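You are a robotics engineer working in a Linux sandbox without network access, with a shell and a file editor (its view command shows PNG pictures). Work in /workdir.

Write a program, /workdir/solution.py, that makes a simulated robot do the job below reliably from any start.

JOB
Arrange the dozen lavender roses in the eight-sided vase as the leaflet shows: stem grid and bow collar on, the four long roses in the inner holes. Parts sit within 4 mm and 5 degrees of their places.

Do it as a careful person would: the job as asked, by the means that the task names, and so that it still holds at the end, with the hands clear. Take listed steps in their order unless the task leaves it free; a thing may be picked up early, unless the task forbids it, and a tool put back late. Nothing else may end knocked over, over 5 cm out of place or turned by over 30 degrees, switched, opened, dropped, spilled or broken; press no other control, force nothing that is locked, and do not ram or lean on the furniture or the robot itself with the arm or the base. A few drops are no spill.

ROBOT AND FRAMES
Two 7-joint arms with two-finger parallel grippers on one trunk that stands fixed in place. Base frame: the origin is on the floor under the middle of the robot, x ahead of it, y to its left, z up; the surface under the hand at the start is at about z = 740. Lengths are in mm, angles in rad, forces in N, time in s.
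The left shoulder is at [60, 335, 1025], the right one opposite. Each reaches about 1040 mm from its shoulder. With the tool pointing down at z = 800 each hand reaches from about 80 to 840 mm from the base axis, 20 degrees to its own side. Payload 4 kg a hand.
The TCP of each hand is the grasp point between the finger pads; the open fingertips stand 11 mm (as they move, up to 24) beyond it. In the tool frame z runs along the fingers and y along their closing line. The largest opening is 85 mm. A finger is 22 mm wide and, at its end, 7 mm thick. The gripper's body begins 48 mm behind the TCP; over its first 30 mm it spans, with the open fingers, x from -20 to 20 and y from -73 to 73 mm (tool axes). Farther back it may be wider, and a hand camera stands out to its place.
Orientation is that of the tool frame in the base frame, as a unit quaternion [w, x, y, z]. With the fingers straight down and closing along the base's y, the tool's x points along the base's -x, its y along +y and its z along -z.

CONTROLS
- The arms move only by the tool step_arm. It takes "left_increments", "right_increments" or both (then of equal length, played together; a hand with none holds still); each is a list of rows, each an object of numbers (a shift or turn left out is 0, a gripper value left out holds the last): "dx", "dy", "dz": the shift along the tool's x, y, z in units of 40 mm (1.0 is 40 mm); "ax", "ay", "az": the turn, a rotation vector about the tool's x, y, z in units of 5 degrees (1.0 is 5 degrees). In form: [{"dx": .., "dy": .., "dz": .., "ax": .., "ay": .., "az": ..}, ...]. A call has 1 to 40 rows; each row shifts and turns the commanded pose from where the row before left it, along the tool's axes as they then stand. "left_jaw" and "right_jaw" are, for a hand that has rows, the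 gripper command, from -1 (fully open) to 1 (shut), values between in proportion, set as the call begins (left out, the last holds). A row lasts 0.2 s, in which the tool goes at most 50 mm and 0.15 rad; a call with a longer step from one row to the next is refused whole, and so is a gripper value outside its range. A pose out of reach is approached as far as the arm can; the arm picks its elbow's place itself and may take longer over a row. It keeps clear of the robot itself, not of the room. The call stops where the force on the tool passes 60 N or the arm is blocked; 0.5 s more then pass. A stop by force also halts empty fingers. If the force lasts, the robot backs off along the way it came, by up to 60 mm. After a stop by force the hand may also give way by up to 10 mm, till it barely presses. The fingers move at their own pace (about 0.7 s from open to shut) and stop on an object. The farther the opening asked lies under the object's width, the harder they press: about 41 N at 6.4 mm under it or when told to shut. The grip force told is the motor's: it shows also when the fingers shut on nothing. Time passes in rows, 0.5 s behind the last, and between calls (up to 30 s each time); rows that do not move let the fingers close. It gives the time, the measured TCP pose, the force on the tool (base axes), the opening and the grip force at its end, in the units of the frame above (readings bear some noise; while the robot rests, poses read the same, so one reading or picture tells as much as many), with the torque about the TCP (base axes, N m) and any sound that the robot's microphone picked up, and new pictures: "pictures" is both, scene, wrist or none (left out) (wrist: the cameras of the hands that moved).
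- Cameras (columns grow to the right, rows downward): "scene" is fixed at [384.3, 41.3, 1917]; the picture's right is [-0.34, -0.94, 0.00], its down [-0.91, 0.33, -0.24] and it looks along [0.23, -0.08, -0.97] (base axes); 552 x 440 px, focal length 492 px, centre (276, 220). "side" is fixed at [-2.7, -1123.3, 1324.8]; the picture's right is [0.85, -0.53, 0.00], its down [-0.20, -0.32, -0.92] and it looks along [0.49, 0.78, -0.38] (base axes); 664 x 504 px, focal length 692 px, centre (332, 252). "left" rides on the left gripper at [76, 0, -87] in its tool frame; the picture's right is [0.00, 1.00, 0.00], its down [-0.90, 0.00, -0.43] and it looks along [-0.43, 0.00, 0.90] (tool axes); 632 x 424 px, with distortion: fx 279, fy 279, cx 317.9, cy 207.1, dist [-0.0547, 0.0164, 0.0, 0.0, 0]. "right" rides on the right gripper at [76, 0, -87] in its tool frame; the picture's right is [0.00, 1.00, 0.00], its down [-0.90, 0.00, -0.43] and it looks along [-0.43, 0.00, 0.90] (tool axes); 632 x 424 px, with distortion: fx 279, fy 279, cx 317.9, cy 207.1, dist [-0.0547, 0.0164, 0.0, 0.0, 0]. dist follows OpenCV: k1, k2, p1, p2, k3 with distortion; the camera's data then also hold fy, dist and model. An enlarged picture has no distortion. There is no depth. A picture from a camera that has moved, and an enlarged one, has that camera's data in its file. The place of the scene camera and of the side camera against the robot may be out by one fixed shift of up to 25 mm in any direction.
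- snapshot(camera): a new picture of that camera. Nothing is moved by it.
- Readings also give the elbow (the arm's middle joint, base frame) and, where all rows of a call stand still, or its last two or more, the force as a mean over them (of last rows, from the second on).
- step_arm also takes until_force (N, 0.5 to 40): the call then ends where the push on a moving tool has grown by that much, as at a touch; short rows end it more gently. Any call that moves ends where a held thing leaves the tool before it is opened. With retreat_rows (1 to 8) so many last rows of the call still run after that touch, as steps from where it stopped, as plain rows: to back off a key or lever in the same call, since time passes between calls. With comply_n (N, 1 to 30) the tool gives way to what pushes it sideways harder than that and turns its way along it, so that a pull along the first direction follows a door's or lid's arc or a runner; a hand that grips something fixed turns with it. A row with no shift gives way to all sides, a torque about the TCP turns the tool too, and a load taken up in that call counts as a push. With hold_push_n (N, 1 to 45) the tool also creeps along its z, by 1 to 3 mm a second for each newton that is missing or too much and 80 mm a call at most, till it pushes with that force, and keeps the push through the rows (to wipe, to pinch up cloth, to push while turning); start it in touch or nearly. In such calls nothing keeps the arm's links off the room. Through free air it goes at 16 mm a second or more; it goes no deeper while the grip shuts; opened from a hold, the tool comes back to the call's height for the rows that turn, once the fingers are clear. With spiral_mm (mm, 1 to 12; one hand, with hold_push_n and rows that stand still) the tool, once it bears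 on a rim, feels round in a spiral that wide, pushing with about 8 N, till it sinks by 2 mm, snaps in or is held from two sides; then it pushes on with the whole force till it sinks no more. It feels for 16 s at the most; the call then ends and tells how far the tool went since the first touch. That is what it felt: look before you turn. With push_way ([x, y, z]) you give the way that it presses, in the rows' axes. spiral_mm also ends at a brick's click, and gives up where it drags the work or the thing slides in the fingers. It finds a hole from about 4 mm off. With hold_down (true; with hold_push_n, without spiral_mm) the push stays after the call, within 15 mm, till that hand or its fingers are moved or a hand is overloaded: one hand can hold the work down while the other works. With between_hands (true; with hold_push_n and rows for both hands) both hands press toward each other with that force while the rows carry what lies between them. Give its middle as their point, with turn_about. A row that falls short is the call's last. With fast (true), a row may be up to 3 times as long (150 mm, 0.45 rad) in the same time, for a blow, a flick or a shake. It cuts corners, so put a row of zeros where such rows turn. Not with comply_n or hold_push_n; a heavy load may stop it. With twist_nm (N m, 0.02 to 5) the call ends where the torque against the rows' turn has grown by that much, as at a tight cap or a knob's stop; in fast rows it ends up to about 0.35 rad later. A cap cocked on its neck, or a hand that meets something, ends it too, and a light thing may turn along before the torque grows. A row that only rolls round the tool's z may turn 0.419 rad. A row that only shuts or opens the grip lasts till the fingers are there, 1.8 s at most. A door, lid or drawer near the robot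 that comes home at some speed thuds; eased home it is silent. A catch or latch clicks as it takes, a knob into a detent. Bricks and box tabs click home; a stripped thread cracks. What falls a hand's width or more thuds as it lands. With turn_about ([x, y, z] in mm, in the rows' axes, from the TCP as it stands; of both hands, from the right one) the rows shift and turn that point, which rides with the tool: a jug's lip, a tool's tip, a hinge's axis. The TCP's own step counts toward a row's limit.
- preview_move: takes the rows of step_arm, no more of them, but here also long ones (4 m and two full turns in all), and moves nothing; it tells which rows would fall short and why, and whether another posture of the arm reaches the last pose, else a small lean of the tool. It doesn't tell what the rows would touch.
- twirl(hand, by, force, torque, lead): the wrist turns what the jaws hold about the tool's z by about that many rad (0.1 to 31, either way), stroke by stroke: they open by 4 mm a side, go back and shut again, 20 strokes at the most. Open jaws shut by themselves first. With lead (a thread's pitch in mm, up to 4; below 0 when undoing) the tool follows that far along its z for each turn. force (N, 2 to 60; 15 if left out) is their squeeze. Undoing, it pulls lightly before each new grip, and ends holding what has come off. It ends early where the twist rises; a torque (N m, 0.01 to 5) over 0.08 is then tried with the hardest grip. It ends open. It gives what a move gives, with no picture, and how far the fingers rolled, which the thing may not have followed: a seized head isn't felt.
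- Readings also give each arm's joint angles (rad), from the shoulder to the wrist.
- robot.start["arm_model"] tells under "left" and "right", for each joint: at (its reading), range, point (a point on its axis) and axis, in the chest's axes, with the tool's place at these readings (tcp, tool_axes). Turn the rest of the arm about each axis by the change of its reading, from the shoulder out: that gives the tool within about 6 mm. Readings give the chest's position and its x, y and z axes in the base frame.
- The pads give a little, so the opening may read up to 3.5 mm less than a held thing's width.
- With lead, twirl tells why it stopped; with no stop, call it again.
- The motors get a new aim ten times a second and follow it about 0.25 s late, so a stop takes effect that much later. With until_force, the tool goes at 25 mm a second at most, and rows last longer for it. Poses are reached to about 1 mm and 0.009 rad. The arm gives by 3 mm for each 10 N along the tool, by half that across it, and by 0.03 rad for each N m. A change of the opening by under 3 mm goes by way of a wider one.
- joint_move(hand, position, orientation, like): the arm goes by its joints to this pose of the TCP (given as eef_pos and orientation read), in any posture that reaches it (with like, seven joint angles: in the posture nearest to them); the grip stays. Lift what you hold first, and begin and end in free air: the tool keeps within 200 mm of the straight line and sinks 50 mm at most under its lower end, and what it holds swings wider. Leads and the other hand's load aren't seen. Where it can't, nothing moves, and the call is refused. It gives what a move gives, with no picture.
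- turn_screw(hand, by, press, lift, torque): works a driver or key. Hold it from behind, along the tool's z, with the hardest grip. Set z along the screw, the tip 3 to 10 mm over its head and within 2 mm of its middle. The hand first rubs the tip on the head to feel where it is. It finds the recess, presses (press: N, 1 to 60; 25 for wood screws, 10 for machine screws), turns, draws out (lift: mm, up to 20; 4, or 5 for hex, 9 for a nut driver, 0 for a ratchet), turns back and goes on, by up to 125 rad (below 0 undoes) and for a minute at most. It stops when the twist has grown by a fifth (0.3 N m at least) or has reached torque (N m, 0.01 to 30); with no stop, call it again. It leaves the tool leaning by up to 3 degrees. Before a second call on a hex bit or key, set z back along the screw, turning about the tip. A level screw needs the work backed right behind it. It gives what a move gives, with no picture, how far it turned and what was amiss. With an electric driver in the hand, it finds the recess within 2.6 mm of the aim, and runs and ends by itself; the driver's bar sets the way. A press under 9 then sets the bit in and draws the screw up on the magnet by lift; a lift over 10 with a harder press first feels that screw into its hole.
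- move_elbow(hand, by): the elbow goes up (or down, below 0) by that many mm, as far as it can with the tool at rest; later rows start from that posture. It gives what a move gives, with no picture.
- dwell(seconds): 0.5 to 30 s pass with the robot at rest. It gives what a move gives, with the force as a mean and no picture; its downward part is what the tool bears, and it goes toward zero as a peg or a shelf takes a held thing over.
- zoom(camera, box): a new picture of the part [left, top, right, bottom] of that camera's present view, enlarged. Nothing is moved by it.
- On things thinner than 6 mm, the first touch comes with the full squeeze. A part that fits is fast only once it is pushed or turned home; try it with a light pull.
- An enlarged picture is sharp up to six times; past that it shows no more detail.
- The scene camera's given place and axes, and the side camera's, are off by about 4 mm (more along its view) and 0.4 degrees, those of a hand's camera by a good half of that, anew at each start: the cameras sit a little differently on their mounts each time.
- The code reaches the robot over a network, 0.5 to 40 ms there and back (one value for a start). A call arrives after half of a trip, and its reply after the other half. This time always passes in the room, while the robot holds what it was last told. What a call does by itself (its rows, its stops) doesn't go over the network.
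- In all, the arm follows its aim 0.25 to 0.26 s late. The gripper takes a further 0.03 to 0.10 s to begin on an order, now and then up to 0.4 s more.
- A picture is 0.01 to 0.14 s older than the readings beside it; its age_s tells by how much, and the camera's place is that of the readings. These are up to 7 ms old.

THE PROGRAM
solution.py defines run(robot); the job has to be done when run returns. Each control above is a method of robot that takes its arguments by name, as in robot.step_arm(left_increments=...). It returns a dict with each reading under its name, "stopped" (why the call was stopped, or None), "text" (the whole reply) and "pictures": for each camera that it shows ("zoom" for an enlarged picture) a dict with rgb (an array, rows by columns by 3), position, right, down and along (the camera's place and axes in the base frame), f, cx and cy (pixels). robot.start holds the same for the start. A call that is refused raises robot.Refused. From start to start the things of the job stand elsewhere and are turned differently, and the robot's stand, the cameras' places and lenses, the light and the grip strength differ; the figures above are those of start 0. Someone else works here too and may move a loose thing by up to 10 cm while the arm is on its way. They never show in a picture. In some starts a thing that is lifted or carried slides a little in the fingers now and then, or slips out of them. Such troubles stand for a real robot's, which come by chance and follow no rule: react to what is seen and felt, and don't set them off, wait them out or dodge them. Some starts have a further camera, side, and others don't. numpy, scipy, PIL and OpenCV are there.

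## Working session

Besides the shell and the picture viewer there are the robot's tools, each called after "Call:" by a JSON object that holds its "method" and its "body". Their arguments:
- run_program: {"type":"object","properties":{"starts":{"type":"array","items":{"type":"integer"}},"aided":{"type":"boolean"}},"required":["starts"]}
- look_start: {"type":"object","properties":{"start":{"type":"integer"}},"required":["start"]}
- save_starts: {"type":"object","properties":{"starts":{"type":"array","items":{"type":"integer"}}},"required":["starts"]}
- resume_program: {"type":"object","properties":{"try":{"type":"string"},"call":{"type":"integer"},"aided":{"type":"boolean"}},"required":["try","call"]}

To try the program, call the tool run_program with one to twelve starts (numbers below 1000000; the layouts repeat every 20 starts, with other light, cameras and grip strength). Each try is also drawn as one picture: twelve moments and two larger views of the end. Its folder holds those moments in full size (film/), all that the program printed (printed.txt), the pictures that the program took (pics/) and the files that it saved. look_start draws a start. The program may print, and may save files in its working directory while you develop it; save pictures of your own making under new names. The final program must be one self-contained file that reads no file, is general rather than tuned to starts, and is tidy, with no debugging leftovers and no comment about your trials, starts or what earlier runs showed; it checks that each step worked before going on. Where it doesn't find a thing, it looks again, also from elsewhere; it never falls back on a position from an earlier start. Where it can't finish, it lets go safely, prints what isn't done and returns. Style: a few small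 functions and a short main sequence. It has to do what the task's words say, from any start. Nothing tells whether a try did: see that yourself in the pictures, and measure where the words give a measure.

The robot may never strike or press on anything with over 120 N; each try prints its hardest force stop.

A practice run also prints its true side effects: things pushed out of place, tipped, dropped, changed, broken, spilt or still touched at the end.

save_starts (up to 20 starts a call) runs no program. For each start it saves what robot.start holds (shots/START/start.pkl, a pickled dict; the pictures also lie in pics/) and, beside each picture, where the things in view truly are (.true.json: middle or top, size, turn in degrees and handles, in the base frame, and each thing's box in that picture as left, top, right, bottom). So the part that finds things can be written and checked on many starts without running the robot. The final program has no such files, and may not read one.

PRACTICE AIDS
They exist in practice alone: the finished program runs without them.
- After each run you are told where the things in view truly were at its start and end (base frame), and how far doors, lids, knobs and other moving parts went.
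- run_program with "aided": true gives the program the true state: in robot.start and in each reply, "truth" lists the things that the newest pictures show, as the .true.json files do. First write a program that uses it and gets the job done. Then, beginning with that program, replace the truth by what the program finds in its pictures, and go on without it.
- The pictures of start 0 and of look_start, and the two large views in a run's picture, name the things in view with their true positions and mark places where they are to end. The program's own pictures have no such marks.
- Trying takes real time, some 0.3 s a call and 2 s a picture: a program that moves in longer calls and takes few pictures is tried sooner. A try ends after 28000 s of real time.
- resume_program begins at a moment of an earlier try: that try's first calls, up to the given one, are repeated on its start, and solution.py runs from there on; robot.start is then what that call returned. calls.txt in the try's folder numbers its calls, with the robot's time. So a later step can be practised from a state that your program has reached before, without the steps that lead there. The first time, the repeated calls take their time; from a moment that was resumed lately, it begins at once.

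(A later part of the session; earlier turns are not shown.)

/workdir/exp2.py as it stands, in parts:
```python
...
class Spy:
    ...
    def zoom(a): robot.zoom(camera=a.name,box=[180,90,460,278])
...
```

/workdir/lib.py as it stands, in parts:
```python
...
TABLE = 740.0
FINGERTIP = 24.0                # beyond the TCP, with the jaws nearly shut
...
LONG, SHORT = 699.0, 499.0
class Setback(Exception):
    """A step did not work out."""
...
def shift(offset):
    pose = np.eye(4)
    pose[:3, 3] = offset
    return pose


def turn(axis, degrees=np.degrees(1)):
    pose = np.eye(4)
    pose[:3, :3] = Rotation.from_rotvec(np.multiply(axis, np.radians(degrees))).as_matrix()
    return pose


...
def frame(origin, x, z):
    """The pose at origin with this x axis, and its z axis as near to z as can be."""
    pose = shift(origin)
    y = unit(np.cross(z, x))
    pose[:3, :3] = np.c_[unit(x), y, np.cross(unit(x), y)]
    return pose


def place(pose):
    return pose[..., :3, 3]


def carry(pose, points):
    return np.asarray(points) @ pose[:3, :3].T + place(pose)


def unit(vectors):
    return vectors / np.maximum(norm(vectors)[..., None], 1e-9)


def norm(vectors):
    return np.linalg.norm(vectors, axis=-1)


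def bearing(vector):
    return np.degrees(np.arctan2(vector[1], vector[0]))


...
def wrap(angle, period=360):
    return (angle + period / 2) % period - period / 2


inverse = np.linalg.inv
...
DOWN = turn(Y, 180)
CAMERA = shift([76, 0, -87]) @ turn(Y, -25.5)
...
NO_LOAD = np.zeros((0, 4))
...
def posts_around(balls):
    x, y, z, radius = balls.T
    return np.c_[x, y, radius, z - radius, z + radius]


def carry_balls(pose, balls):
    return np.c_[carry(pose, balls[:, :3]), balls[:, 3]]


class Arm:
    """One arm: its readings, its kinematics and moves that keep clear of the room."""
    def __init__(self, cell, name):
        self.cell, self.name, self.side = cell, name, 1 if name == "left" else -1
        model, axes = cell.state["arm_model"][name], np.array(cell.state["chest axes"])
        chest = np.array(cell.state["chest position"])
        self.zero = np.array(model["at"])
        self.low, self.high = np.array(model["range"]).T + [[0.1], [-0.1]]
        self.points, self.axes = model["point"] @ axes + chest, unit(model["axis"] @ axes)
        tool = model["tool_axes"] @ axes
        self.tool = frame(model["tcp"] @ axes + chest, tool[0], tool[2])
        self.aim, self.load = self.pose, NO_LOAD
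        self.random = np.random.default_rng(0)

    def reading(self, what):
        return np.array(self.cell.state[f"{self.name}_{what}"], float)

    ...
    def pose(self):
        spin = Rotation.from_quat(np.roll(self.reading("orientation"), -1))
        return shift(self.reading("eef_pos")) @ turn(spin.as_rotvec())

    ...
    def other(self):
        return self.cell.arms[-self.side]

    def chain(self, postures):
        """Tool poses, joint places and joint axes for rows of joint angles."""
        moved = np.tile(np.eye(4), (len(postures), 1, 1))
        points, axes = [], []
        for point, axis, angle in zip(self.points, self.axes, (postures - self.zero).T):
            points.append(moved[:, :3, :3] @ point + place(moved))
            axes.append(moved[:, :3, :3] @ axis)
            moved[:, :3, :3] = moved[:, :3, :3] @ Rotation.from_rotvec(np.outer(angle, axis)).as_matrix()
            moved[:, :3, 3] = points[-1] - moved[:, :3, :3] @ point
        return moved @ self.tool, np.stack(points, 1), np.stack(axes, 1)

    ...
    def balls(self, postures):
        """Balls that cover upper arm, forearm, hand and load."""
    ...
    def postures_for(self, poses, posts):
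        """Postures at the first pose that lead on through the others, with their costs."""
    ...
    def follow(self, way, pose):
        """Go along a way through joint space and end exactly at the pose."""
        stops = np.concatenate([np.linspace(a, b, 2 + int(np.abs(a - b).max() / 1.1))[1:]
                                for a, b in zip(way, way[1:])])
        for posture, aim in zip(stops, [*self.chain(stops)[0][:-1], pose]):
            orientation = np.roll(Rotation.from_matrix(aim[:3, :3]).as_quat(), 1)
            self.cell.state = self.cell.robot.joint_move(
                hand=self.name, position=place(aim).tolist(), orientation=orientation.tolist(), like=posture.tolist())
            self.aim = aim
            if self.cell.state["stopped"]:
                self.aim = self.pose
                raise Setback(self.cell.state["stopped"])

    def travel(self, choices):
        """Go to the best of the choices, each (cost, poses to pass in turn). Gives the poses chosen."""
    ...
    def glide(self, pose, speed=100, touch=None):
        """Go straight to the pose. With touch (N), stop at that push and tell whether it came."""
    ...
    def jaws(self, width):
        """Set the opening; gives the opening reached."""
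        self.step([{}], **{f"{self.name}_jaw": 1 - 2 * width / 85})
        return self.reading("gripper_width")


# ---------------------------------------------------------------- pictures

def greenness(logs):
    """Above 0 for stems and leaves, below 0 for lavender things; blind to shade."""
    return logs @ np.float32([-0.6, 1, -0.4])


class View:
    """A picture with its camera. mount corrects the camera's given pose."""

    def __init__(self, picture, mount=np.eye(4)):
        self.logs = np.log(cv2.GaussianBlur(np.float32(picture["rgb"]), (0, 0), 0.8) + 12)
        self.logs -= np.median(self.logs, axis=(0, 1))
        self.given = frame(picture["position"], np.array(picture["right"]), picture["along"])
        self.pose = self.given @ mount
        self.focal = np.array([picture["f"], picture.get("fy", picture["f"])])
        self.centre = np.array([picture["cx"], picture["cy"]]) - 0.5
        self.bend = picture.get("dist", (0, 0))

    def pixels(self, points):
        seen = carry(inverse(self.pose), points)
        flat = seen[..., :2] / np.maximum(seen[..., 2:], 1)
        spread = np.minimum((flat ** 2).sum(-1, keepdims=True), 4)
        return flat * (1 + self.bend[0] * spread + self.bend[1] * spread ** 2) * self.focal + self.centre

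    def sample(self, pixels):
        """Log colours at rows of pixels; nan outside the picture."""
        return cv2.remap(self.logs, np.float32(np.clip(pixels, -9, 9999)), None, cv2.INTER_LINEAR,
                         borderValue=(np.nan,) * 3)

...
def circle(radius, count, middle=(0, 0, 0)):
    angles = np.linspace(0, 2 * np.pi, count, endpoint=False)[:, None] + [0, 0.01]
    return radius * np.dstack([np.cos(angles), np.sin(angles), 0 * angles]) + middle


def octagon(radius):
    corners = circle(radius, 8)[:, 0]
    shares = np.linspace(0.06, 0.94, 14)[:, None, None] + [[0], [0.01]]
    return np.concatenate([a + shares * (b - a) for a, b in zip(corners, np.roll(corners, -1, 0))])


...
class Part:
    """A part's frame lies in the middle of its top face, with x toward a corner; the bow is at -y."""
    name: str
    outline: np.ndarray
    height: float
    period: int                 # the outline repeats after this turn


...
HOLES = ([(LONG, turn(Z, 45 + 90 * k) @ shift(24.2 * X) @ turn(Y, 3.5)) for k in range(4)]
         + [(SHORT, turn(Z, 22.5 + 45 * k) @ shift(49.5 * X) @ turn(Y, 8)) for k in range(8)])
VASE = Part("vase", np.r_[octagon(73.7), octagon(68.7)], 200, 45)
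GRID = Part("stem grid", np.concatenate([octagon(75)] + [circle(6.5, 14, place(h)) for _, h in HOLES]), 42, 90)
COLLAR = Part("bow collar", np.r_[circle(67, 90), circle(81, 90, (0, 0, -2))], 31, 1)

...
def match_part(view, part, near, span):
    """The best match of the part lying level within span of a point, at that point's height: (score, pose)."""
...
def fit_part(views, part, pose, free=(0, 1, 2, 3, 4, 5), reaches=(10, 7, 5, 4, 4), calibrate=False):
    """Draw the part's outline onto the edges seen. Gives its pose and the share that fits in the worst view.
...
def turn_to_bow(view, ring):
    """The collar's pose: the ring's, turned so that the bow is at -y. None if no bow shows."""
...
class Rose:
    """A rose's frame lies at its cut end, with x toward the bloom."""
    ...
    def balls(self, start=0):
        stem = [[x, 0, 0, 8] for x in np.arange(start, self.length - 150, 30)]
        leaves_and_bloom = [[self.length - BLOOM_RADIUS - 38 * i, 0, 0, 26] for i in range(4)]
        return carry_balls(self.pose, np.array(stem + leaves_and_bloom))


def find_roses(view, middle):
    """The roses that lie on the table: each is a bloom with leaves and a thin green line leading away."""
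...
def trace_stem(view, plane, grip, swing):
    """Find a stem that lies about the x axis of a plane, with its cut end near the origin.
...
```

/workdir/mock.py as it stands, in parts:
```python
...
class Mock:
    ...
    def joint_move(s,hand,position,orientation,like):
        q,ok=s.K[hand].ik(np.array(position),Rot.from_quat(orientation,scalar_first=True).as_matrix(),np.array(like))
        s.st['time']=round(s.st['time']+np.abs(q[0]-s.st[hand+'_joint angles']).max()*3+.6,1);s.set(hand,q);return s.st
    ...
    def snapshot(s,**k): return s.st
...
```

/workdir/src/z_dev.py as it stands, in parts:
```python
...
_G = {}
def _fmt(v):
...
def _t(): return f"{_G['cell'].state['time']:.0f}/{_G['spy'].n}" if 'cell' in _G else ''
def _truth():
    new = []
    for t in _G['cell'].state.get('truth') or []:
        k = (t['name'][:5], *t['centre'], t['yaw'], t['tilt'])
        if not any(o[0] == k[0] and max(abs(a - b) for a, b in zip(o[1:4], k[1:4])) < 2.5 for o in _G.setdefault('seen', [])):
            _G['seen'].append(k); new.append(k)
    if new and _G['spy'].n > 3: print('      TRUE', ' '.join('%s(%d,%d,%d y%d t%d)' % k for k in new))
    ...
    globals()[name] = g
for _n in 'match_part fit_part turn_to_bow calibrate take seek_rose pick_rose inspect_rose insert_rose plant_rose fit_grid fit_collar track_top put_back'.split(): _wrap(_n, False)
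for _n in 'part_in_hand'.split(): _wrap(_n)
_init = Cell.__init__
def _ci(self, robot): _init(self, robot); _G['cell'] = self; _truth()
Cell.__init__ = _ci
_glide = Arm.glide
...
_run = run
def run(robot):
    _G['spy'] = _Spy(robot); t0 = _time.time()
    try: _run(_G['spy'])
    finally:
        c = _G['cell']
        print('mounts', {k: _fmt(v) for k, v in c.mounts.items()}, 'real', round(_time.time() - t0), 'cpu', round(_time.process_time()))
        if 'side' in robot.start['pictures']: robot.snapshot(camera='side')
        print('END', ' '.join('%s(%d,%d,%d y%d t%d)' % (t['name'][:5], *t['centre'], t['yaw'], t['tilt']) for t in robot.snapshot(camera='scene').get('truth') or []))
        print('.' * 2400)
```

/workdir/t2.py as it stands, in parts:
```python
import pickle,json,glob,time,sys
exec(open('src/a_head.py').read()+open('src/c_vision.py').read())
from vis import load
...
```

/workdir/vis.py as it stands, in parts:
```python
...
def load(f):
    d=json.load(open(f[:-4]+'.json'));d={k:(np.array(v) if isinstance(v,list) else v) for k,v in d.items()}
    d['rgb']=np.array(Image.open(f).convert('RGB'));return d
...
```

View /workdir/runs/009_start5/film.png

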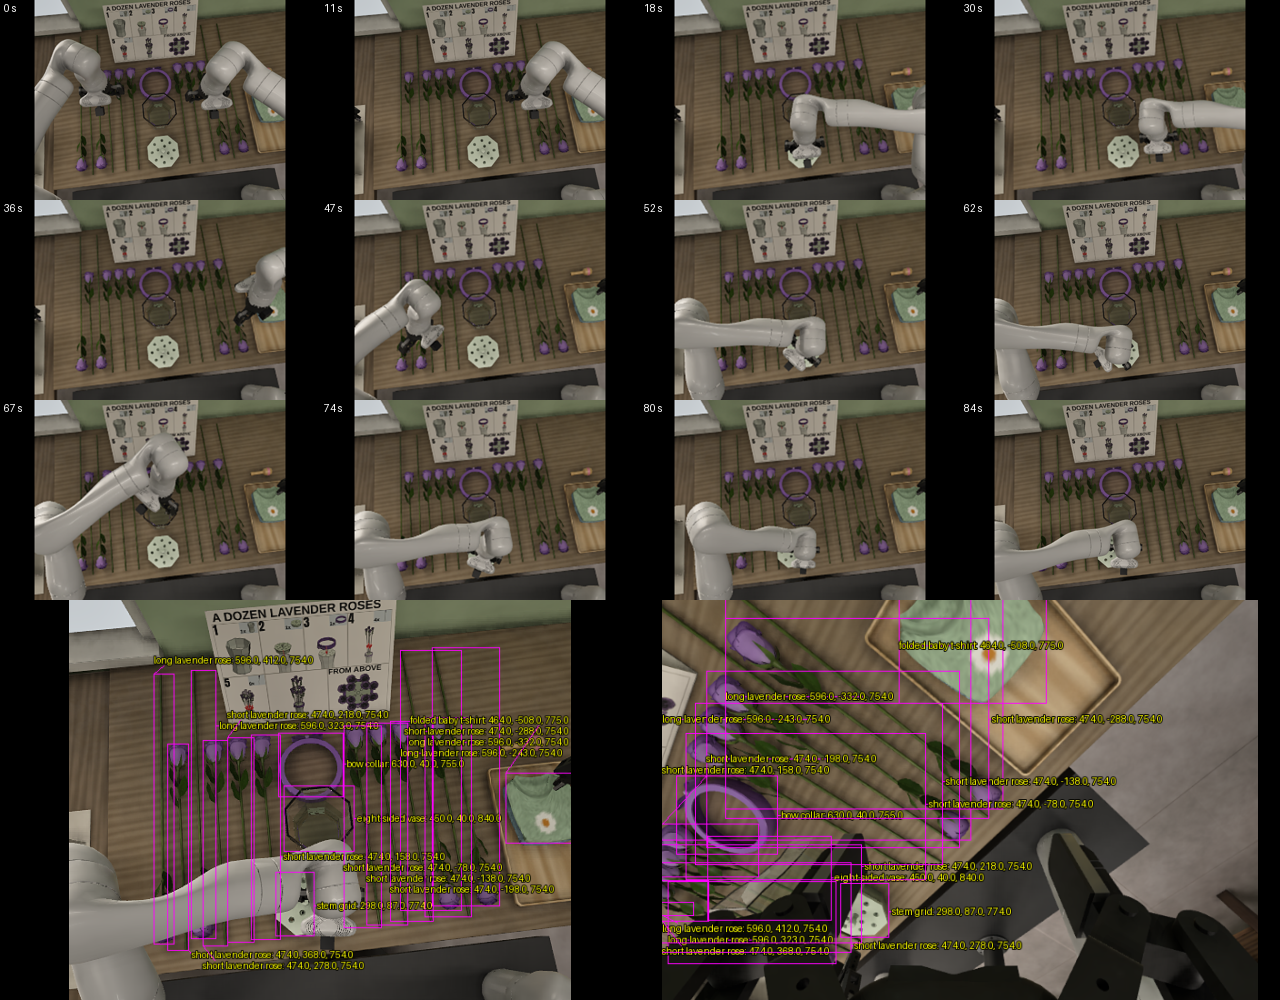

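```bash
cd /workdir && python3 - <<'E'
import re
p='src/b_arm.py';s=open(p).read()
s=s.replace('''        self.aim, self.load = self.pose, NO_LOAD
        self.random''','''        self.lens = View(cell.state["pictures"][name])
        self.bias, self.mount = np.zeros(3), np.eye(4)      # corrections to its readings and its camera
        self.aim = self.source = self.pose                  # as last commanded; where it last took a thing
        self.held, self.load = None, NO_LOAD                # that thing's pose and balls in the tool frame
        self.random''')
s=s.replace('''return shift(self.reading("eef_pos")) @ turn(spin.as_rotvec())''','''return shift(self.reading("eef_pos") + self.bias) @ turn(spin.as_rotvec())''')
s=s.replace('''    def chain(self, postures):''','''    def holding(self):
        if self.reading("gripper_width") < 3:
            self.held, self.load = None, NO_LOAD
        return self.held is not None

    def look(self, point=None, radius=120):
        """A new picture from this hand's camera; with a point, enlarged to that radius around it."""
        if point is None:
            picture = self.cell.robot.snapshot(camera=self.name)["pictures"][self.name]
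        else:
            self.lens.pose = self.pose @ CAMERA
            corner = self.lens.pose[:3, :3] @ [1.5 * radius, radius, 0]
            box = np.clip(self.lens.pixels([point - corner, point + corner]), 0, self.lens.logs.shape[1::-1])
            picture = self.cell.robot.zoom(camera=self.name, box=box.astype(int).ravel().tolist())["pictures"]["zoom"]
        return View(picture, self.bias, self.mount)

    def chain(self, postures):''')
s=s.replace('''            self.cell.state = self.cell.robot.joint_move(
                hand=self.name, position=place(aim).tolist(), orientation=orientation.tolist(), like=posture.tolist())''','''            self.cell.state = self.cell.robot.joint_move(hand=self.name, position=(place(aim) - self.bias).tolist(),
                                                         orientation=orientation.tolist(), like=posture.tolist())''')
s=s.replace('''        return self.reading("gripper_width")
''','''        return self.reading("gripper_width")

    def release(self, width):
        self.jaws(width)
        self.held, self.load = None, NO_LOAD
''')
open(p,'w').write(s)
p='src/c_vision.py';s=open(p).read()
s=s.replace('''    """A picture with its camera. mount corrects the camera's given pose."""

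    def __init__(self, picture, mount=np.eye(4)):''','''    """A picture with its camera. bias and mount correct the camera's given pose."""

    def __init__(self, picture, bias=np.zeros(3), mount=np.eye(4)):''')
s=s.replace('self.pose = self.given @ mount','self.pose = shift(bias) @ self.given @ mount')
s=s.replace('''GRID = Part("stem grid", np.concatenate([octagon(75)] + [circle(6.5, 14, place(h)) for _, h in HOLES]), 42, 90)
''','''MOUTHS = Part("grid on the vase", np.concatenate([circle(6.5, 14, place(mouth)) for _, mouth in HOLES]), 206, 90)
GRID = Part("stem grid", np.r_[octagon(75), MOUTHS.outline], 42, 90)
''')
s=s.replace('    height: float\n','    height: float               # over the table\n')
open(p,'w').write(s)
E
cat > src/e_job.py <<'E'
# ---------------------------------------------------------------- the work cell

# Upright cylinders (x, y, radius, bottom, top) to keep out of. The room's are given from the vase.
TRUNK = [[60, 330, 55, 0, 980], [60, -330, 55, 0, 980], [-20, 0, 45, 0, 2500]]
ROOM = np.array([[9520, 0, 9000, 0, 2500]]                                            # wall and sill
                + [[470, y, 110, 0, 1030] for y in range(-140, 200, 80)]              # leaflet
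                + [[x, 660, 110, 0, 1030] for x in range(-230, 130, 80)], float)      # neighbouring leaflet
DEPTH = 190.0                   # from a hole's mouth to the floor of the vase


class Cell:
    """The robot, and what is known of the arrangement so far."""

    def __init__(self, robot):
        self.robot, self.state = robot, robot.start
        self.arms = {1: Arm(self, "left"), -1: Arm(self, "right")}
        between_hands = np.mean([place(arm.pose) for arm in self.arms.values()], 0)
        between_hands[2] = TABLE + VASE.height
        self.crown = VASE       # what shows at the top of the vase; top is its pose
        self.top = max((match_part(arm.lens, VASE, between_hands, 350) for arm in self.arms.values()),
                       key=lambda entry: entry[0])[1]
        self.middle = np.r_[place(self.top)[:2], TABLE]
        self.planted = []

    def rose_in(self, hole):
        length, mouth = HOLES[hole]
        return Rose(length, self.top @ mouth @ frame(-DEPTH * Z, Z, X))

    def posts(self):
        vase = [*place(self.top)[:2], 84, 0, TABLE + 235]
        return np.vstack([vase, TRUNK, ROOM + np.r_[self.middle[:2], 0, 0, 0]]
                         + [posts_around(self.rose_in(hole).balls(DEPTH + 20)) for hole in self.planted])


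def above(pose, height):
    return shift(height * Z) @ pose


def nearest_turn(pose, period, axis, heading):
    """The pose turned by whole periods so that one of its axes comes nearest to a heading."""
    return pose @ turn(Z, period * round(wrap(heading - bearing(pose[:3, :3] @ axis)) / period))


def close_to(pose, other, distance, degrees):
    angle = np.degrees(Rotation.from_matrix((inverse(pose) @ other)[:3, :3]).magnitude())
    return norm(place(pose) - place(other)) < distance and angle < degrees


def aim_camera(arm, target, heading, tilt, distance):
    """Point the hand's camera at the target, about along that heading and that far tilted from straight down."""
    arm.travel([(abs(swing) / 25 + abs(tip) / 8 + abs(back) / 40,
                 [shift(target) @ turn(Z, heading + swing) @ turn(Y, -tilt - tip) @ DOWN
                  @ shift(-(distance + back) * Z) @ inverse(CAMERA)])
                for swing, tip, back in product((0, 20, -20, 45, -45), (0, 8, -8, 20), (0, 50, -50))])


def park(arm):
    """Take the hand out of the other one's way."""
    spot = arm.cell.middle + [-60, arm.side * 440, 370]
    if norm(place(arm.pose) - spot) > 100:
        arm.travel([(abs(yaw) / 90 + ahead / 80, [shift(spot + ahead * X) @ turn(Z, arm.side * (yaw - 90)) @ DOWN])
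                    for yaw, ahead in product((0, 45, -45, 90, -90), (0, 80))])


def overviews(arm, spots):
    """Pictures from above these spots of the table, given from its middle."""
    for x, y in spots:
        try:
            aim_camera(arm, arm.cell.middle + [x, y * arm.side, 0], -50 * arm.side, 25, 480)
        except Setback:
            continue
        yield arm.look()


def measure_part(arm, part, rough):
    """Look closely at a part that is about at this pose. Gives its pose, or None if it is not there."""
    aim_camera(arm, place(rough), -50 * arm.side, 50 if arm.cell.planted else 20, 260)
    view = arm.look(place(rough))
    rough = nearest_turn(match_part(view, part, place(rough), 60)[1], part.period, X, bearing(rough[:3, 0]))
    pose, share = fit_part([view], part, rough, (0, 1, 5) if part is arm.cell.crown else range(6))
    if share < 0.45:
        return None
    return turn_to_bow(view, pose) if part is COLLAR else pose


def seek_part(arm, part):
    """Search the table for a part and measure it."""
    cell = arm.cell
    views = [arm.look()]
    park(arm.other)
    views.append(View(cell.robot.snapshot(camera="scene")["pictures"]["scene"]))

    def match(view):
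        return match_part(view, part, cell.middle + part.height * Z, 450)

    for score, rough in chain(sorted(map(match, views), key=lambda entry: -entry[0]),
                              map(match, overviews(arm, [(0, -50), (250, 0), (50, 250), (50, -300)]))):
        pose = measure_part(arm, part, rough) if score > 0.25 else None
        if pose is not None:
            return pose
    raise Setback(f"the {part.name} is not to be found")


def calibrate(cell):
    """From views of the grid, find how the hands' cameras sit and make the arms' readings agree."""
    found = []
    for arm in (cell.arms[-1], cell.arms[1]):
        grid, views = seek_part(arm, GRID), []
        for heading, tilt, distance in ((-20, 10, 280), (45, 30, 190), (85, 60, 260)):
            aim_camera(arm, place(grid), -heading * arm.side, tilt, distance)
            views.append(arm.look(place(grid), 95))
        grid, share = fit_part(views, GRID, grid, reaches=(14, 10, 7, 5, 4, 4), calibrate=True)
        found.append(place(grid))
        if share < 0.6 or norm(found[-1] - found[0]) > 8:
            raise Setback("the views of the grid disagree")
        arm.mount = inverse(views[0].given) @ views[0].pose
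        arm.bias = np.r_[found[0][:2], TABLE + GRID.height] - found[-1]


def locate_vase(arm):
    cell = arm.cell
    cell.top = nearest_turn(seek_part(arm, cell.crown), cell.crown.period, X, bearing(cell.top[:3, 0]))


def stand_watch(arm):
    """Put the hand's camera where it sees the top of the vase and what the other hand brings there."""
    aim_camera(arm, place(arm.cell.top) + [0, -130 * arm.side, 90], -35 * arm.side, 68, 340)


def check_vase(arm):
    """From its watch, the hand makes sure of the vase's place. Gives the slight shift by which its camera is off."""
    cell = arm.cell
    seen, share = fit_part([arm.look(place(cell.top), 70)], cell.crown, cell.top, (0, 1, 2))
    if share < 0.3 or not close_to(seen, cell.top, 5, 1):
        locate_vase(arm)
        raise Setback("the vase has been moved")
    return cell.top @ inverse(seen)


def take(arm, grasp, opening, width):
    """Come down on a grasp, shut the jaws on something about that wide and lift it. Gives the pose it gripped in."""
    blocked = arm.glide(grasp, 25, touch=5) and place(arm.pose)[2] > place(grasp)[2] + 4
    if blocked or abs(arm.jaws(0) - width) > 3:
        arm.jaws(opening)
        arm.glide(above(grasp, 110))
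        raise Setback("the grasp missed")
    arm.source = arm.pose
    arm.glide(above(grasp, 30), 40)
    arm.glide(above(grasp, 130))
    return arm.source


def check_hold(arm, name):
    if not arm.holding():
        raise Setback(f"the {name} slipped out")


# ---------------------------------------------------------------- grid and collar

KNOB_GRASPS = [shift((FINGERTIP + 3) * Z) @ turn(Z, yaw) @ DOWN for yaw in range(0, 360, 15)]
RIM_GRASPS = [turn(Z, angle) @ shift([0, 74, FINGERTIP - 15]) @ turn(Z, flip) @ DOWN
              for angle, flip in product((82.5, 97.5, -82.5, -97.5), (0, 180))]


def pick_part(arm, part, pose, grasps, width):
    """Lift the part by one of the grasps, which are given in its frame."""
    chosen = inverse(pose) @ arm.travel([(0, [above(pose @ grasp, 110), pose @ grasp]) for grasp in grasps])[1]
    arm.jaws(width + 20)
    arm.glide(above(pose @ chosen, 45))
    seen, share = fit_part([arm.look()], part, pose, (0, 1, 2), reaches=(6, 4, 3))
    if share < 0.25 or not close_to(seen, pose, 4, 1):
        arm.glide(above(arm.aim, 65))
        raise Setback(f"the {part.name} has been moved")
    arm.held = inverse(take(arm, pose @ chosen, width + 20, width)) @ pose
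    ring = circle(60, 12, (0, 0, -part.height / 2))[:, 0]
    arm.load = carry_balls(arm.held, np.c_[ring, [32] * 12])


def part_in_hand(arm, part):
    """The pose of a held part in the tool frame, as the hand's own camera sees it."""
    check_hold(arm, part.name)
    pose, share = fit_part([arm.look()], part, arm.pose @ arm.held, reaches=(30, 20, 14, 10, 7, 5, 4))
    if share < 0.2:
        raise Setback(f"the {part.name} sits badly in the fingers")
    held = inverse(arm.pose) @ pose
    if part is COLLAR:          # the ring shows no turn, but it has turned about the pinch
        return held @ turn(Z, bearing(place(inverse(held))) - bearing(place(inverse(arm.held))))
    return held


def set_down(arm, part, seat, stop, opening):
    """Lower the held part onto its seat and let go, at a touch or that high over it. Gives its pose there."""
    stand_watch(arm.other)
    arm.travel([(0, [above(seat, height) @ inverse(arm.held) for height in (110, 50)])])
    arm.held = part_in_hand(arm, part)
    arm.glide(above(seat, 65) @ inverse(arm.held))
    check_vase(arm.other)
    arm.held = part_in_hand(arm, part)
    arm.glide(above(seat, 45) @ inverse(arm.held), 40)
    arm.glide(above(seat, stop) @ inverse(arm.held), 15, touch=6)
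    arm.release(opening)
    arm.glide(above(arm.aim, 80))
    park(arm.other)
    pose = measure_part(arm, part, seat)
    if pose is None:
        raise Setback(f"the {part.name} is not on the vase")
    return pose


def fit_grid(cell):
    arm = cell.arms[1]
    if not arm.holding():
        locate_vase(arm)
        pick_part(arm, GRID, seek_part(arm, GRID), KNOB_GRASPS, 17)
    seat = nearest_turn(above(cell.top, MOUTHS.height - VASE.height), 45, X, bearing((arm.source @ arm.held)[:3, 0]))
    pose = set_down(arm, GRID, seat, -4, 45)
    if not close_to(pose, seat, 3, 3):
        pick_part(arm, GRID, pose, KNOB_GRASPS, 17)
        raise Setback("the stem grid sat askew")
    cell.top, cell.crown = pose, MOUTHS


def fit_collar(cell):
    arm = cell.arms[1]
    if not arm.holding():
        pick_part(arm, COLLAR, seek_part(arm, COLLAR), RIM_GRASPS, 14.5)
    seat = nearest_turn(above(cell.top, 3), 90, -Y, 180)
    if not close_to(set_down(arm, COLLAR, seat, 8, 26), seat, 3.5, 4):
        print("the bow collar sits askew")


# ---------------------------------------------------------------- planting roses

ASIDE = 160.0                   # a rose comes to its hole level from this far out


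def seek_rose(arm, length):
    """The rose of this length that lies nearest to the vase on the arm's side."""
    cell = arm.cell
    aim_camera(arm, cell.middle + [80, 330 * arm.side, 0], 90 * arm.side, 20, 430)
    roses = [rose for rose in find_roses(arm.look(), cell.middle) if rose.length == length]
    roses = [rose for rose in roses if (carry(rose.pose, 320 * X) - cell.middle)[1] * arm.side > 0]
    if not roses:
        raise Setback("no rose is to be found")
    return min(roses, key=lambda rose: norm(carry(rose.pose, 320 * X) - cell.middle))


def stem_grasp(rose, along, roll):
    """A grasp from above, that far from the cut end, with the fingertips just clear of the table."""
    point = carry(rose.pose, along * X)
    depth = min(13, point[2] - TABLE - 2.5 - 0.3 * abs(roll))
    return frame(point, rose.pose[:3, 0], -Z) @ turn(X, roll) @ shift((depth - FINGERTIP) * Z)


def pick_rose(arm, rose):
    """Lift the rose by its stem."""
    best = 350 if rose.length == LONG else 305
    options = list(product((best, best + 15, best - 25, best + 40), (0, 10, -10)))
    grasps = [stem_grasp(rose, *option) for option in options]
    chosen = arm.travel([(abs(along - best) / 40 + abs(roll) / 10, [above(g, 120), g])
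                         for (along, roll), g in zip(options, grasps)])[1]
    along, roll = next(option for option, g in zip(options, grasps) if g is chosen)
    arm.jaws(24)
    arm.glide(above(chosen, 50))
    stem = trace_stem(arm.look(), rose.pose @ shift((along - 120) * X), 220, 4)
    if stem is None:
        arm.glide(above(chosen, 120))
        raise Setback("the rose has been moved")
    rose = Rose(rose.length, stem @ shift(carry(inverse(stem), place(rose.pose))[0] * X))
    grasp = stem_grasp(rose, along, roll)
    arm.glide(above(grasp, 30))
    held = inverse(take(arm, grasp, 24, 6.3)) @ rose.pose
    arm.held = frame(place(held) * [1, 0, 1], held[:3, 0] * [1, 0, 1], -Z)
    arm.load = Rose(rose.length, arm.held).balls()


def rose_in_hand(arm):
    """The pose of the held rose in the tool frame, as the other hand's camera sees it."""
    check_hold(arm, "rose")
    correction = check_vase(arm.other)
    view = arm.other.look()
    view.pose = correction @ view.pose
    stem = trace_stem(view, arm.pose @ arm.held @ turn(X, 90), norm(place(arm.held)), 25)
    if stem is None:
        raise Setback("the stem does not show")
    return inverse(arm.pose) @ stem @ turn(X, -90)


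def stem_shows(view, pose):
    """Whether a stem runs along the x axis of the pose."""
    points = carry(pose, np.outer(np.arange(10, 90), X))
    return np.mean(greenness(view.sample(view.pixels(points[None]))) > 0.1) > 0.7


def insert_rose(arm, hole):
    """Feed the stem down the hole till it stands on the floor of the vase, and let go."""
    length, mouth = HOLES[hole][0], arm.cell.top @ HOLES[hole][1]

    def holding(height, out, aside=0):
        return frame(carry(mouth, height * Z) + aside * out, mouth[:3, 2], out) @ inverse(arm.held)

    choices = []
    for heading in arm.side * np.arange(55, 140, 7):
        out = carry(turn(Z, heading), X)
        poses = [holding(35, out, ASIDE)] + [holding(height, out) for height in np.linspace(35, -DEPTH, 5)]
        choices.append((abs(wrap(heading - bearing(mouth[:3, 0]))) / 40, poses))
    outside, hover = arm.travel(choices)[:2]
    out = unit(place(outside) - place(hover))
    expected, arm.held = arm.held, rose_in_hand(arm)
    arm.load = Rose(length, arm.held).balls()
    if not close_to(arm.held, expected, 40, 4):
        raise Setback("the rose has turned in the fingers")

    arm.glide(holding(35, out))
    mend = np.zeros(3)
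    for height in (20, 8):
        arm.glide(shift(mend) @ holding(height, out), 40)
        mend += 0.5 * (carry(mouth, height * Z) - place(arm.pose @ arm.held))
    touched = stem_shows(arm.other.look(carry(mouth, 40 * Z), 80), arm.pose @ arm.held) and (
        arm.glide(shift(mend) @ holding(-25, out), 20, touch=4) or arm.glide(holding(-DEPTH - 25, out), 25, touch=5))
    if not touched or place(inverse(mouth) @ arm.pose @ arm.held)[2] > 15 - DEPTH:
        arm.glide(holding(35, out), 50)
        arm.glide(outside)
        raise Setback("the stem did not find its hole")
    arm.release(18)
    arm.glide(shift(ASIDE * out) @ arm.aim)


def plant_rose(cell, hole):
    arm = cell.arms[side_of(cell, hole)]
    rose = None if arm.holding() else seek_rose(arm, HOLES[hole][0])
    stand_watch(arm.other)
    if rose:
        pick_rose(arm, rose)
    insert_rose(arm, hole)
    cell.planted.append(hole)


def side_of(cell, hole):
    return 1 if wrap(bearing((cell.top @ HOLES[hole][1])[:3, 0]) + 5) > 0 else -1


def plant_next(cell):
    """Long roses first; on each side first the holes that the hand must reach past their neighbours."""
    def rank(hole):
        length, mouth = HOLES[hole]
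        return -length, side_of(cell, hole) * (-1 if length == LONG else 1), abs((cell.top @ mouth)[1, 0])
    plant_rose(cell, min(set(range(len(HOLES))) - set(cell.planted), key=rank))


# ---------------------------------------------------------------- the job

def persist(step, cell, tries=3):
    for _ in range(tries):
        try:
            return step(cell)
        except Setback as setback:
            trouble = setback
    raise trouble


STEPS = [calibrate, fit_grid, fit_collar] + [plant_next] * len(HOLES)


def run(robot):
    cell = Cell(robot)
    for step in STEPS:
        persist(step, cell)
E
python3 - <<'E'
p='/workdir/src/z_dev.py';s=open(p).read()
s=s.replace("'match_part fit_part turn_to_bow calibrate take seek_rose pick_rose inspect_rose insert_rose plant_rose fit_grid fit_collar track_top put_back'","'match_part fit_part turn_to_bow take seek_rose pick_rose rose_in_hand insert_rose stem_shows check_vase put_back'")
s=s.replace('''def _ci(self, robot): _init(self, robot); _G['cell'] = self; _truth()
''','''import pickle as _pk, base64 as _b64
def _ci(self, robot):
    if _RESUME:
        d = _pk.loads(_b64.b64decode(_RESUME))
        st = dict(d['start']); st.update(robot.start); st['pictures'] = {h: robot.snapshot(camera=h)['pictures'][h] for h in d['cams']}
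        robot.start = st; robot.n += d['n']; del STEPS[:d['done']]; _G['done'] = d['done']
    _init(self, robot); _G['cell'] = self
    if _RESUME:
        self.top, self.middle, self.planted, self.crown = d['top'], d['middle'], d['planted'], VASE if d['done'] < 2 else MOUTHS
        for k, a in self.arms.items(): a.bias, a.mount, a.aim = d['arms'][k]
    _truth()
_persist = persist
def persist(step, c, *a, **k):
    if _G.get('done', 0) >= _STOP: raise SystemExit
    st = c.robot.start
    _pk.dump(dict(start={k: st[k] for k in ('arm_model', 'chest axes', 'chest position')}, cams=list(st['pictures']), n=c.robot.n, done=_G.setdefault('done', 0), top=c.top, middle=c.middle, planted=c.planted,
                  arms={k: (a.bias, a.mount, a.aim) for k, a in c.arms.items()}), open(f"state{_G['done']:02d}_{c.robot.n}.pkl", 'wb'))
    print('=====', _t(), 'step', _G['done'], step.__name__, _fmt(c.top))
    def g(c):
        try: return step(c)
        except Setback as e: print(_t(), '!!!!! SETBACK', e); raise
    r = _persist(g, c, *a, **k); _G['done'] += 1
    return r
''')
s=s.replace("{k: _fmt(v) for k, v in c.mounts.items()}","[(a.name, a.bias, _fmt(a.mount)) for a in c.arms.values()]")
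s=s.replace("    try: _run(_G['spy'])\n","    try: _run(_G['spy'])\n    except SystemExit: pass\n")
s=s.replace("if 'side' in robot.start['pictures']","if 'side' in _G['spy'].start['pictures']")
open(p,'w').write(s)
E
cat > build.sh <<'E'
#!/bin/bash
# ./build.sh [dev [stop_step [state.pkl]]]
cd /workdir; cat src/[a-y]_*.py > solution.py; cp solution.py lib.py
if [ "$1" = dev ]; then
  echo "_STOP = ${2:-99}; _RESUME = '$([ -n "$3" ] && base64 -w0 $3)'" >> solution.py
  cat src/z_dev.py >> solution.py
fi
python3 -c "import solution"
E
cat > log.sh <<'E'
#!/bin/bash
grep -v '^\.\.\.' /workdir/runs/$1*/printed.txt | cut -c1-${2:-220}
E
chmod +x log.sh; ./build.sh dev 4
```

```text
(no output)
```

Call:
{"method": "run_program", "body": {"starts": [5], "aided": true}}

```text
start 5: the program crashed; ended at 105 s after 61 calls; force stops 0; side effects: dz grid is still touched; picture: runs/010_start5/film.png
truly, at the start (base frame, mm): eight-sided vase middle [450.0, 40.0, 840.0], turned -67.0 degrees; stem grid middle [292.0, 40.0, 774.0], turned -67.0 degrees; bow collar middle [630.0, 40.0, 755.0], turned 90.0 degrees; long lavender rose middle [596.0, 412.0, 754.0], turned 180.0 degrees; long lavender rose middle [596.0, 323.0, 754.0], turned 180.0 degrees; long lavender rose middle [596.0, -243.0, 754.0], turned 180.0 degrees; long lavender rose middle [596.0, -332.0, 754.0], turned 180.0 degrees; short lavender rose middle [474.0, 368.0, 754.0], turned 0.0 degrees; short lavender rose middle [474.0, 278.0, 754.0], turned 0.0 degrees; short lavender rose middle [474.0, 218.0, 754.0], turned 0.0 degrees; short lavender rose middle [474.0, 158.0, 754.0], turned 0.0 degrees; short lavender rose middle [474.0, -78.0, 754.0], turned 0.0 degrees;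 short lavender rose middle [474.0, -138.0, 754.0], turned 0.0 degrees; short lavender rose middle [474.0, -198.0, 754.0], turned 0.0 degrees; short lavender rose middle [474.0, -288.0, 754.0], turned 0.0 degrees
truly, at the end (base frame, mm): eight-sided vase middle [450.0, 40.0, 840.0], turned -67.0 degrees; stem grid middle [293.0, 41.0, 905.0], turned -68.0 degrees; bow collar middle [630.0, 40.0, 755.0], turned 90.0 degrees; long lavender rose middle [596.0, 412.0, 754.0], turned 180.0 degrees; long lavender rose middle [596.0, 323.0, 754.0], turned 180.0 degrees; long lavender rose middle [596.0, -243.0, 754.0], turned 180.0 degrees; long lavender rose middle [596.0, -332.0, 754.0], turned 180.0 degrees; short lavender rose middle [474.0, 368.0, 754.0], turned 0.0 degrees; short lavender rose middle [474.0, 278.0, 754.0], turned 0.0 degrees; short lavender rose middle [474.0, 218.0, 754.0], turned 0.0 degrees; short lavender rose middle [474.0, 158.0, 754.0], turned 0.0 degrees; short lavender rose middle [474.0, -78.0, 754.0], turned 0.0 degrees; short lavender rose middle [474.0, -138.0, 754.0], turned 0.0 degrees; short lavender rose middle [474.0, -198.0, 754.0], turned 0.0 degrees; short lavender rose middle [474.0, -288.0, 754.0], turned 0.0 degrees
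.....................................................................................................................................................................................................................................................................................................................................................................................................................................................................................................................................................................................................................................................................................................................................................................................................................................................................................................................................................................................................................................................................................................................................................................................................................................................................................................................................................
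Traceback (most recent call last):
  File "solution.py", line 1001, in run
    try: _run(_G['spy'])
         ~~~~^^^^^^^^^^^
  File "solution.py", line 917, in run
    persist(step, cell)
    ~~~~~~~^^^^^^^^^^^^
  File "solution.py", line 977, in persist
    r = _persist(g, c, *a, **k); _G['done'] += 1
  File "solution.py", line 908, in persist
    raise trouble
  File "solution.py", line 905, in persist
    return step(cell)
  File "solution.py", line 975, in g
    try: return step(c)
                ~~~~^^^
  File "solution.py", line 765, in fit_grid
    pose = set_down(arm, GRID, seat, -4, 45)
  File "solution.py", line 743, in set_down
    arm.travel([(0, [above(seat, height) @ inverse(arm.held) for height in (110, 50)])])
    ~~~~~~~~~~^^^^^^^^^^^^^^^^^^^^^^^^^^^^^^^^^^^^^^^^^^^^^^^^^^^^^^^^^^^^^^^^^^^^^^^^^^
  File "solution.py", line 290, in travel
    raise Setback(f"the {self.name} arm finds no clear way")
<run_path>.Setback: the left arm finds no clear way
```

```bash
cd /workdir && ./log.sh 010; ls runs/010*
```

```text
 match_part  vase 350 -> (0.50 <[453.2  36.2 940. ] [24.  0.  0.]>)
 match_part  vase 350 -> (0.70 <[447.2  38.2 940. ] [24.  0.  0.]>)
===== 0/0 step 0 calibrate <[447.2  38.2 940. ] [24.  0.  0.]>
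11/5 match_part  stem grid 450 -> (0.34 <[289.2  38.2 782. ] [21.  0.  0.]>)
      TRUE ribbo(380,696,853 y-180 t0)
11/5 match_part  stem grid 450 -> (0.73 <[291.2  28.2 782. ] [24.  0.  0.]>)
16/8 match_part  stem grid 60 -> (0.65 <[291.2  38.2 782. ] [24.  0.  0.]>)
16/8 fit_part  stem grid  -> (<[291.4  37.7 782.8] [22.6  0.1 -0. ]> 0.97)
27/16 fit_part  stem grid -> (<[291.7  39.5 782.6] [22.6 -0.1  0. ]> 0.95)
31/19 match_part  stem grid 450 -> (0.26 <[621.2  60.2 782. ] [48.  0.  0.]>)
      TRUE folde(464,-508,775 y-90 t0)
31/19 match_part  stem grid 450 -> (0.72 <[291.2  28.2 782. ] [24.  0.  0.]>)
45/24 match_part  stem grid 60 -> (0.60 <[291.2  38.2 782. ] [24.  0.  0.]>)
45/24 fit_part  stem grid  -> (<[290.6  39.3 787.1] [22.7 -0.2 -0.2]> 0.98)
64/34 fit_part  stem grid -> (<[292.5  41.  783. ] [22.6 -0.   0.1]> 0.95)
===== 64/34 step 1 fit_grid <[447.2  38.2 940. ] [24.  0.  0.]>
64/36 match_part  vase 450 -> (0.21 <[  57.2 -381.8  940. ] [0. 0. 0.]>)
64/36 match_part  vase 450 -> (0.74 <[449.2  26.2 940. ] [24.  0.  0.]>)
79/42 match_part  vase 60 -> (0.70 <[449.2  38.2 940. ] [21.  0.  0.]>)
79/42 fit_part  vase -> (<[449.6  39.3 940. ] [22.3  0.   0. ]> 0.77)
79/44 match_part  stem grid 450 -> (0.69 <[293.2  38.2 782. ] [24.  0.  0.]>)
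79/44 match_part  stem grid 450 -> (0.72 <[291.2  28.2 782. ] [24.  0.  0.]>)
84/47 match_part  stem grid 60 -> (0.64 <[291.2  40.2 782. ] [24.  0.  0.]>)
84/47 fit_part  stem grid  -> (<[291.8  39.4 782.3] [22.7 -0.1  0.1]> 0.99)
91/52 fit_part  stem grid -> (<[291.7  39.6 782.1] [22.7 -0.1  0.1]> 0.88)
    93/53 glide touch False [291.4  39.8 809.5] left [-0.4  0.4  0.2] F [ 0.8 -0.2 -0.5] w 36.8
97/56 take left 37 17 -> <[291.3  39.3 809.5] [172.8   0.2 179.6]>
      TRUE stem (293,41,905 y-68 t0)
101/57 !!!!! SETBACK the left arm finds no clear way
103/58 !!!!! SETBACK the left arm finds no clear way
104/59 !!!!! SETBACK the left arm finds no clear way
mounts [('left', array([-0.8, -1.4, -1. ]), '<[2.2 0.  3.7] [0.1 0.  0.3]>'), ('right', array([ 0. ,  0. , -0.6]), '<[1.3 1.1 0.3] [-0.  -0.1 -0.1]>')] real 145 cpu 14
END eight(450,40,840 y-67 t0) stem (293,41,905 y-68 t0) bow c(630,40,755 y90 t0) long (596,412,754 y180 t88) long (596,323,754 y180 t88) long (596,-243,754 y180 t88) long (596,-332,754 y180 t88) short(474,368,754 y0 t87)
Traceback (most recent call last):
  File "solution.py", line 1001, in run
    try: _run(_G['spy'])
         ~~~~^^^^^^^^^^^
  File "solution.py", line 917, in run
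    persist(step, cell)
    ~~~~~~~^^^^^^^^^^^^
  File "solution.py", line 977, in persist
    r = _persist(g, c, *a, **k); _G['done'] += 1
  File "solution.py", line 908, in persist
    raise trouble
  File "solution.py", line 905, in persist
    return step(cell)
  File "solution.py", line 975, in g
    try: return step(c)
                ~~~~^^^
  File "solution.py", line 765, in fit_grid
    pose = set_down(arm, GRID, seat, -4, 45)
  File "solution.py", line 743, in set_down
    arm.travel([(0, [above(seat, height) @ inverse(arm.held) for height in (110, 50)])])
    ~~~~~~~~~~^^^^^^^^^^^^^^^^^^^^^^^^^^^^^^^^^^^^^^^^^^^^^^^^^^^^^^^^^^^^^^^^^^^^^^^^^^
  File "solution.py", line 290, in travel
    raise Setback(f"the {self.name} arm finds no clear way")
<run_path>.Setback: the left arm finds no clear way
calls.txt
film
film.png
pics
printed.txt
solution.py
state00_0.pkl
state01_34.pkl
```

View /workdir/runs/010_start5/film.png

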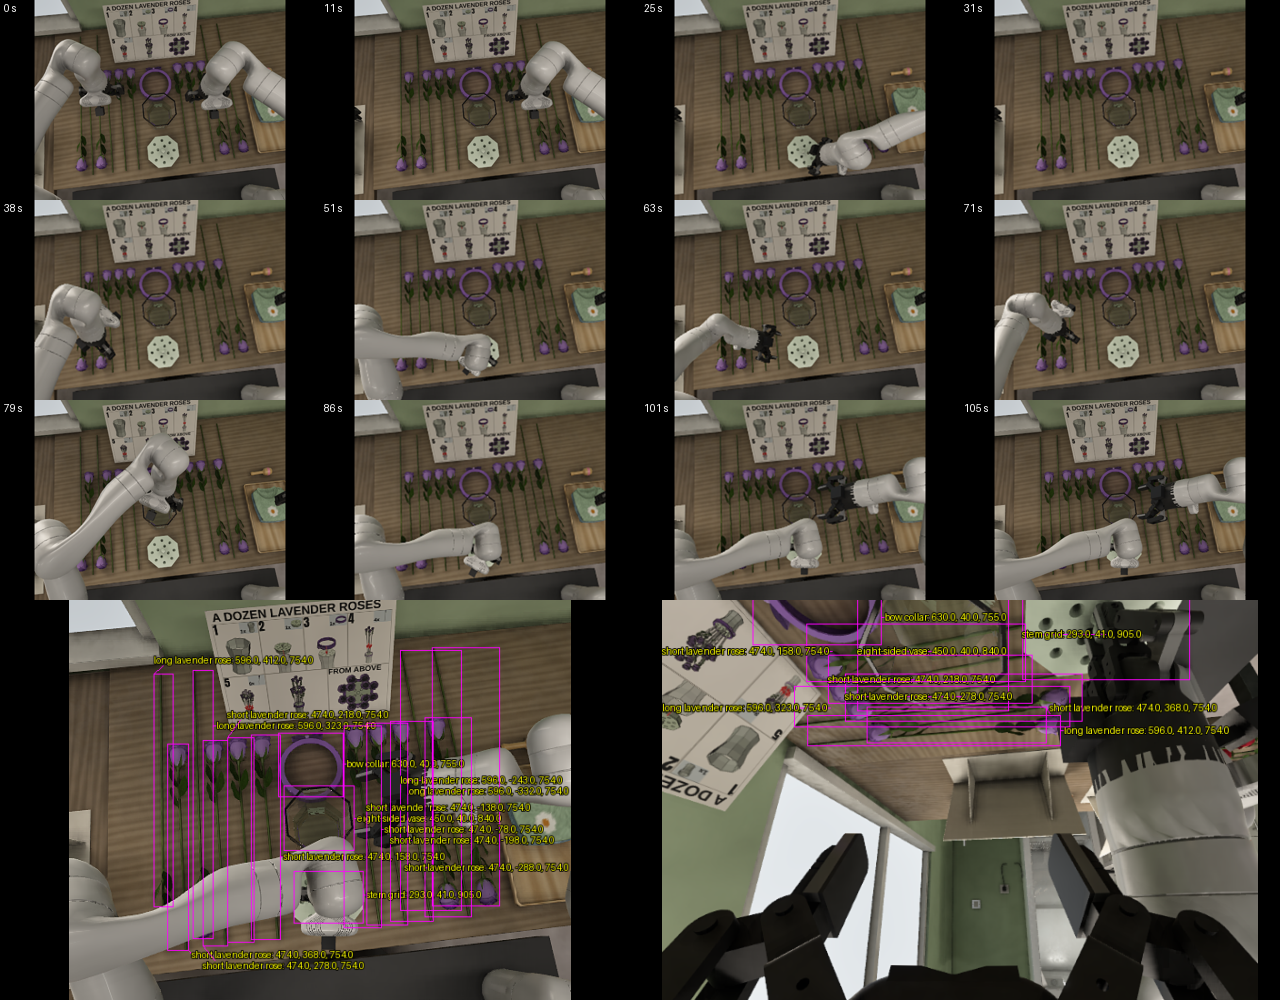

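```bash
cd /workdir && cat > t5.py <<'E'
from lib import *
from mock import Mock
import json
np.set_printoptions(precision=1,suppress=True,linewidth=200)
def truth(n): return json.load(open(f'shots/{n}/pics/000_scene.true.json'))['things']
V={n:[t for t in truth(n) if 'vase' in t['name']][0] for n in range(20)}
print({n:v['centre'][:2] for n,v in V.items()})
for xy in ([441,-10],[441,143],[550,-10],[550,143]):
    c=Cell(Mock(5));c.top=shift([*xy,946]);c.middle=np.r_[xy,740.]
    for arm in c.arms.values():
        print(xy,arm.name)
        for tilt in (60,68):
          for dist in (320,380):
            row=[]
            for h in (5,15,25,35,45,55):
                p=shift(place(c.top)+[0,-130*arm.side,90])@turn(Z,-h*arm.side)@turn(Y,-tilt)@DOWN@shift(-dist*Z)@inverse(CAMERA)
                r=arm.postures_for([p],c.posts()); row.append(r[0][0] if r else np.nan)
            print('  ',tilt,dist,np.array(row))
E
python3 t5.py
```

```text
{0: [550.0, -10.0], 1: [441.0, 143.0], 2: [450.0, 40.0], 3: [500.0, 90.0], 4: [550.0, 90.0], 5: [450.0, 40.0], 6: [450.0, 40.0], 7: [450.0, 40.0], 8: [450.0, 90.0], 9: [500.0, 40.0], 10: [500.0, -10.0], 11: [455.0, 40.0], 12: [450.0, -10.0], 13: [450.0, 40.0], 14: [450.0, 40.0], 15: [450.0, 40.0], 16: [500.0, -10.0], 17: [500.0, -10.0], 18: [450.0, 40.0], 19: [450.0, -10.0]}
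[441, -10] left
   60 320 [1.4 1.3 0.9 0.9 1.  1.1]
   60 380 [4.1 nan 2.4 1.1 1.2 1.2]
   68 320 [3.  nan 2.5 1.1 1.2 1.2]
   68 380 [nan nan nan 1.3 1.3 1.4]
[441, -10] right
   60 320 [1.4 1.4 0.8 1.1 1.2 1.2]
   60 380 [nan nan 2.3 1.2 1.3 1.4]
   68 320 [3.3 nan 2.3 1.3 1.3 1.4]
   68 380 [nan nan nan 1.4 1.5 1.5]
[441, 143] left
   60 320 [1.7 1.2 1.3 1.3 1.4 1.4]
   60 380 [nan 1.5 1.4 1.4 1.5 1.5]
   68 320 [nan 1.5 1.4 1.5 1.5 1.5]
   68 380 [nan 2.  1.5 2.3 2.3 1.6]
[441, 143] right
   60 320 [2.2 1.4 1.2 1.  0.9 0.9]
   60 380 [4.4 2.6 1.6 1.  0.8 1. ]
   68 320 [2.4 1.4 1.4 1.1 1.  1. ]
   68 380 [4.5 3.8 nan nan 1.  1.2]
[550, -10] left
   60 320 [1.2 1.  0.9 0.8 0.9 1.1]
   60 380 [1.2 1.  0.8 0.9 1.  1.1]
   68 320 [1.3 1.1 0.9 1.  1.1 1.1]
   68 380 [1.3 1.3 1.  1.1 1.2 1.2]
[550, -10] right
   60 320 [1.1 0.9 0.8 0.8 1.  1.2]
   60 380 [1.1 0.9 0.8 1.1 1.2 1.3]
   68 320 [1.1 1.  0.9 1.1 1.2 1.3]
   68 380 [1.2 1.3 1.1 1.3 1.3 1.4]
[550, 143] left
   60 320 [0.8 1.  1.1 1.2 1.2 1.4]
   60 380 [0.9 1.1 1.2 1.3 1.3 1.7]
   68 320 [0.9 1.2 1.3 1.3 1.4 1.5]
   68 380 [1.5 1.3 1.4 1.4 1.5 1.6]
[550, 143] right
   60 320 [1.5 1.3 1.1 1.  0.9 1. ]
   60 380 [2.1 1.3 1.1 0.9 0.9 1. ]
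   68 320 [1.5 1.3 1.1 1.  0.9 1. ]
   68 380 [1.5 1.3 1.1 0.9 0.9 1.1]
```

```bash
cd /workdir && python3 - <<'E'
p='src/e_job.py';s=open(p).read()
s=s.replace('''    stand_watch(arm.other)
    arm.travel([(0, [above(seat''','''    aim_camera(arm.other, place(seat), 80 * arm.side, 58, 390)
    arm.travel([(0, [above(seat''')
s=s.replace("-35 * arm.side, 68, 340)","-35 * arm.side, 66, 330)")
open(p,'w').write(s)
E
./build.sh dev 4 runs/010*/state01_34.pkl
```

```text
(no output)
```

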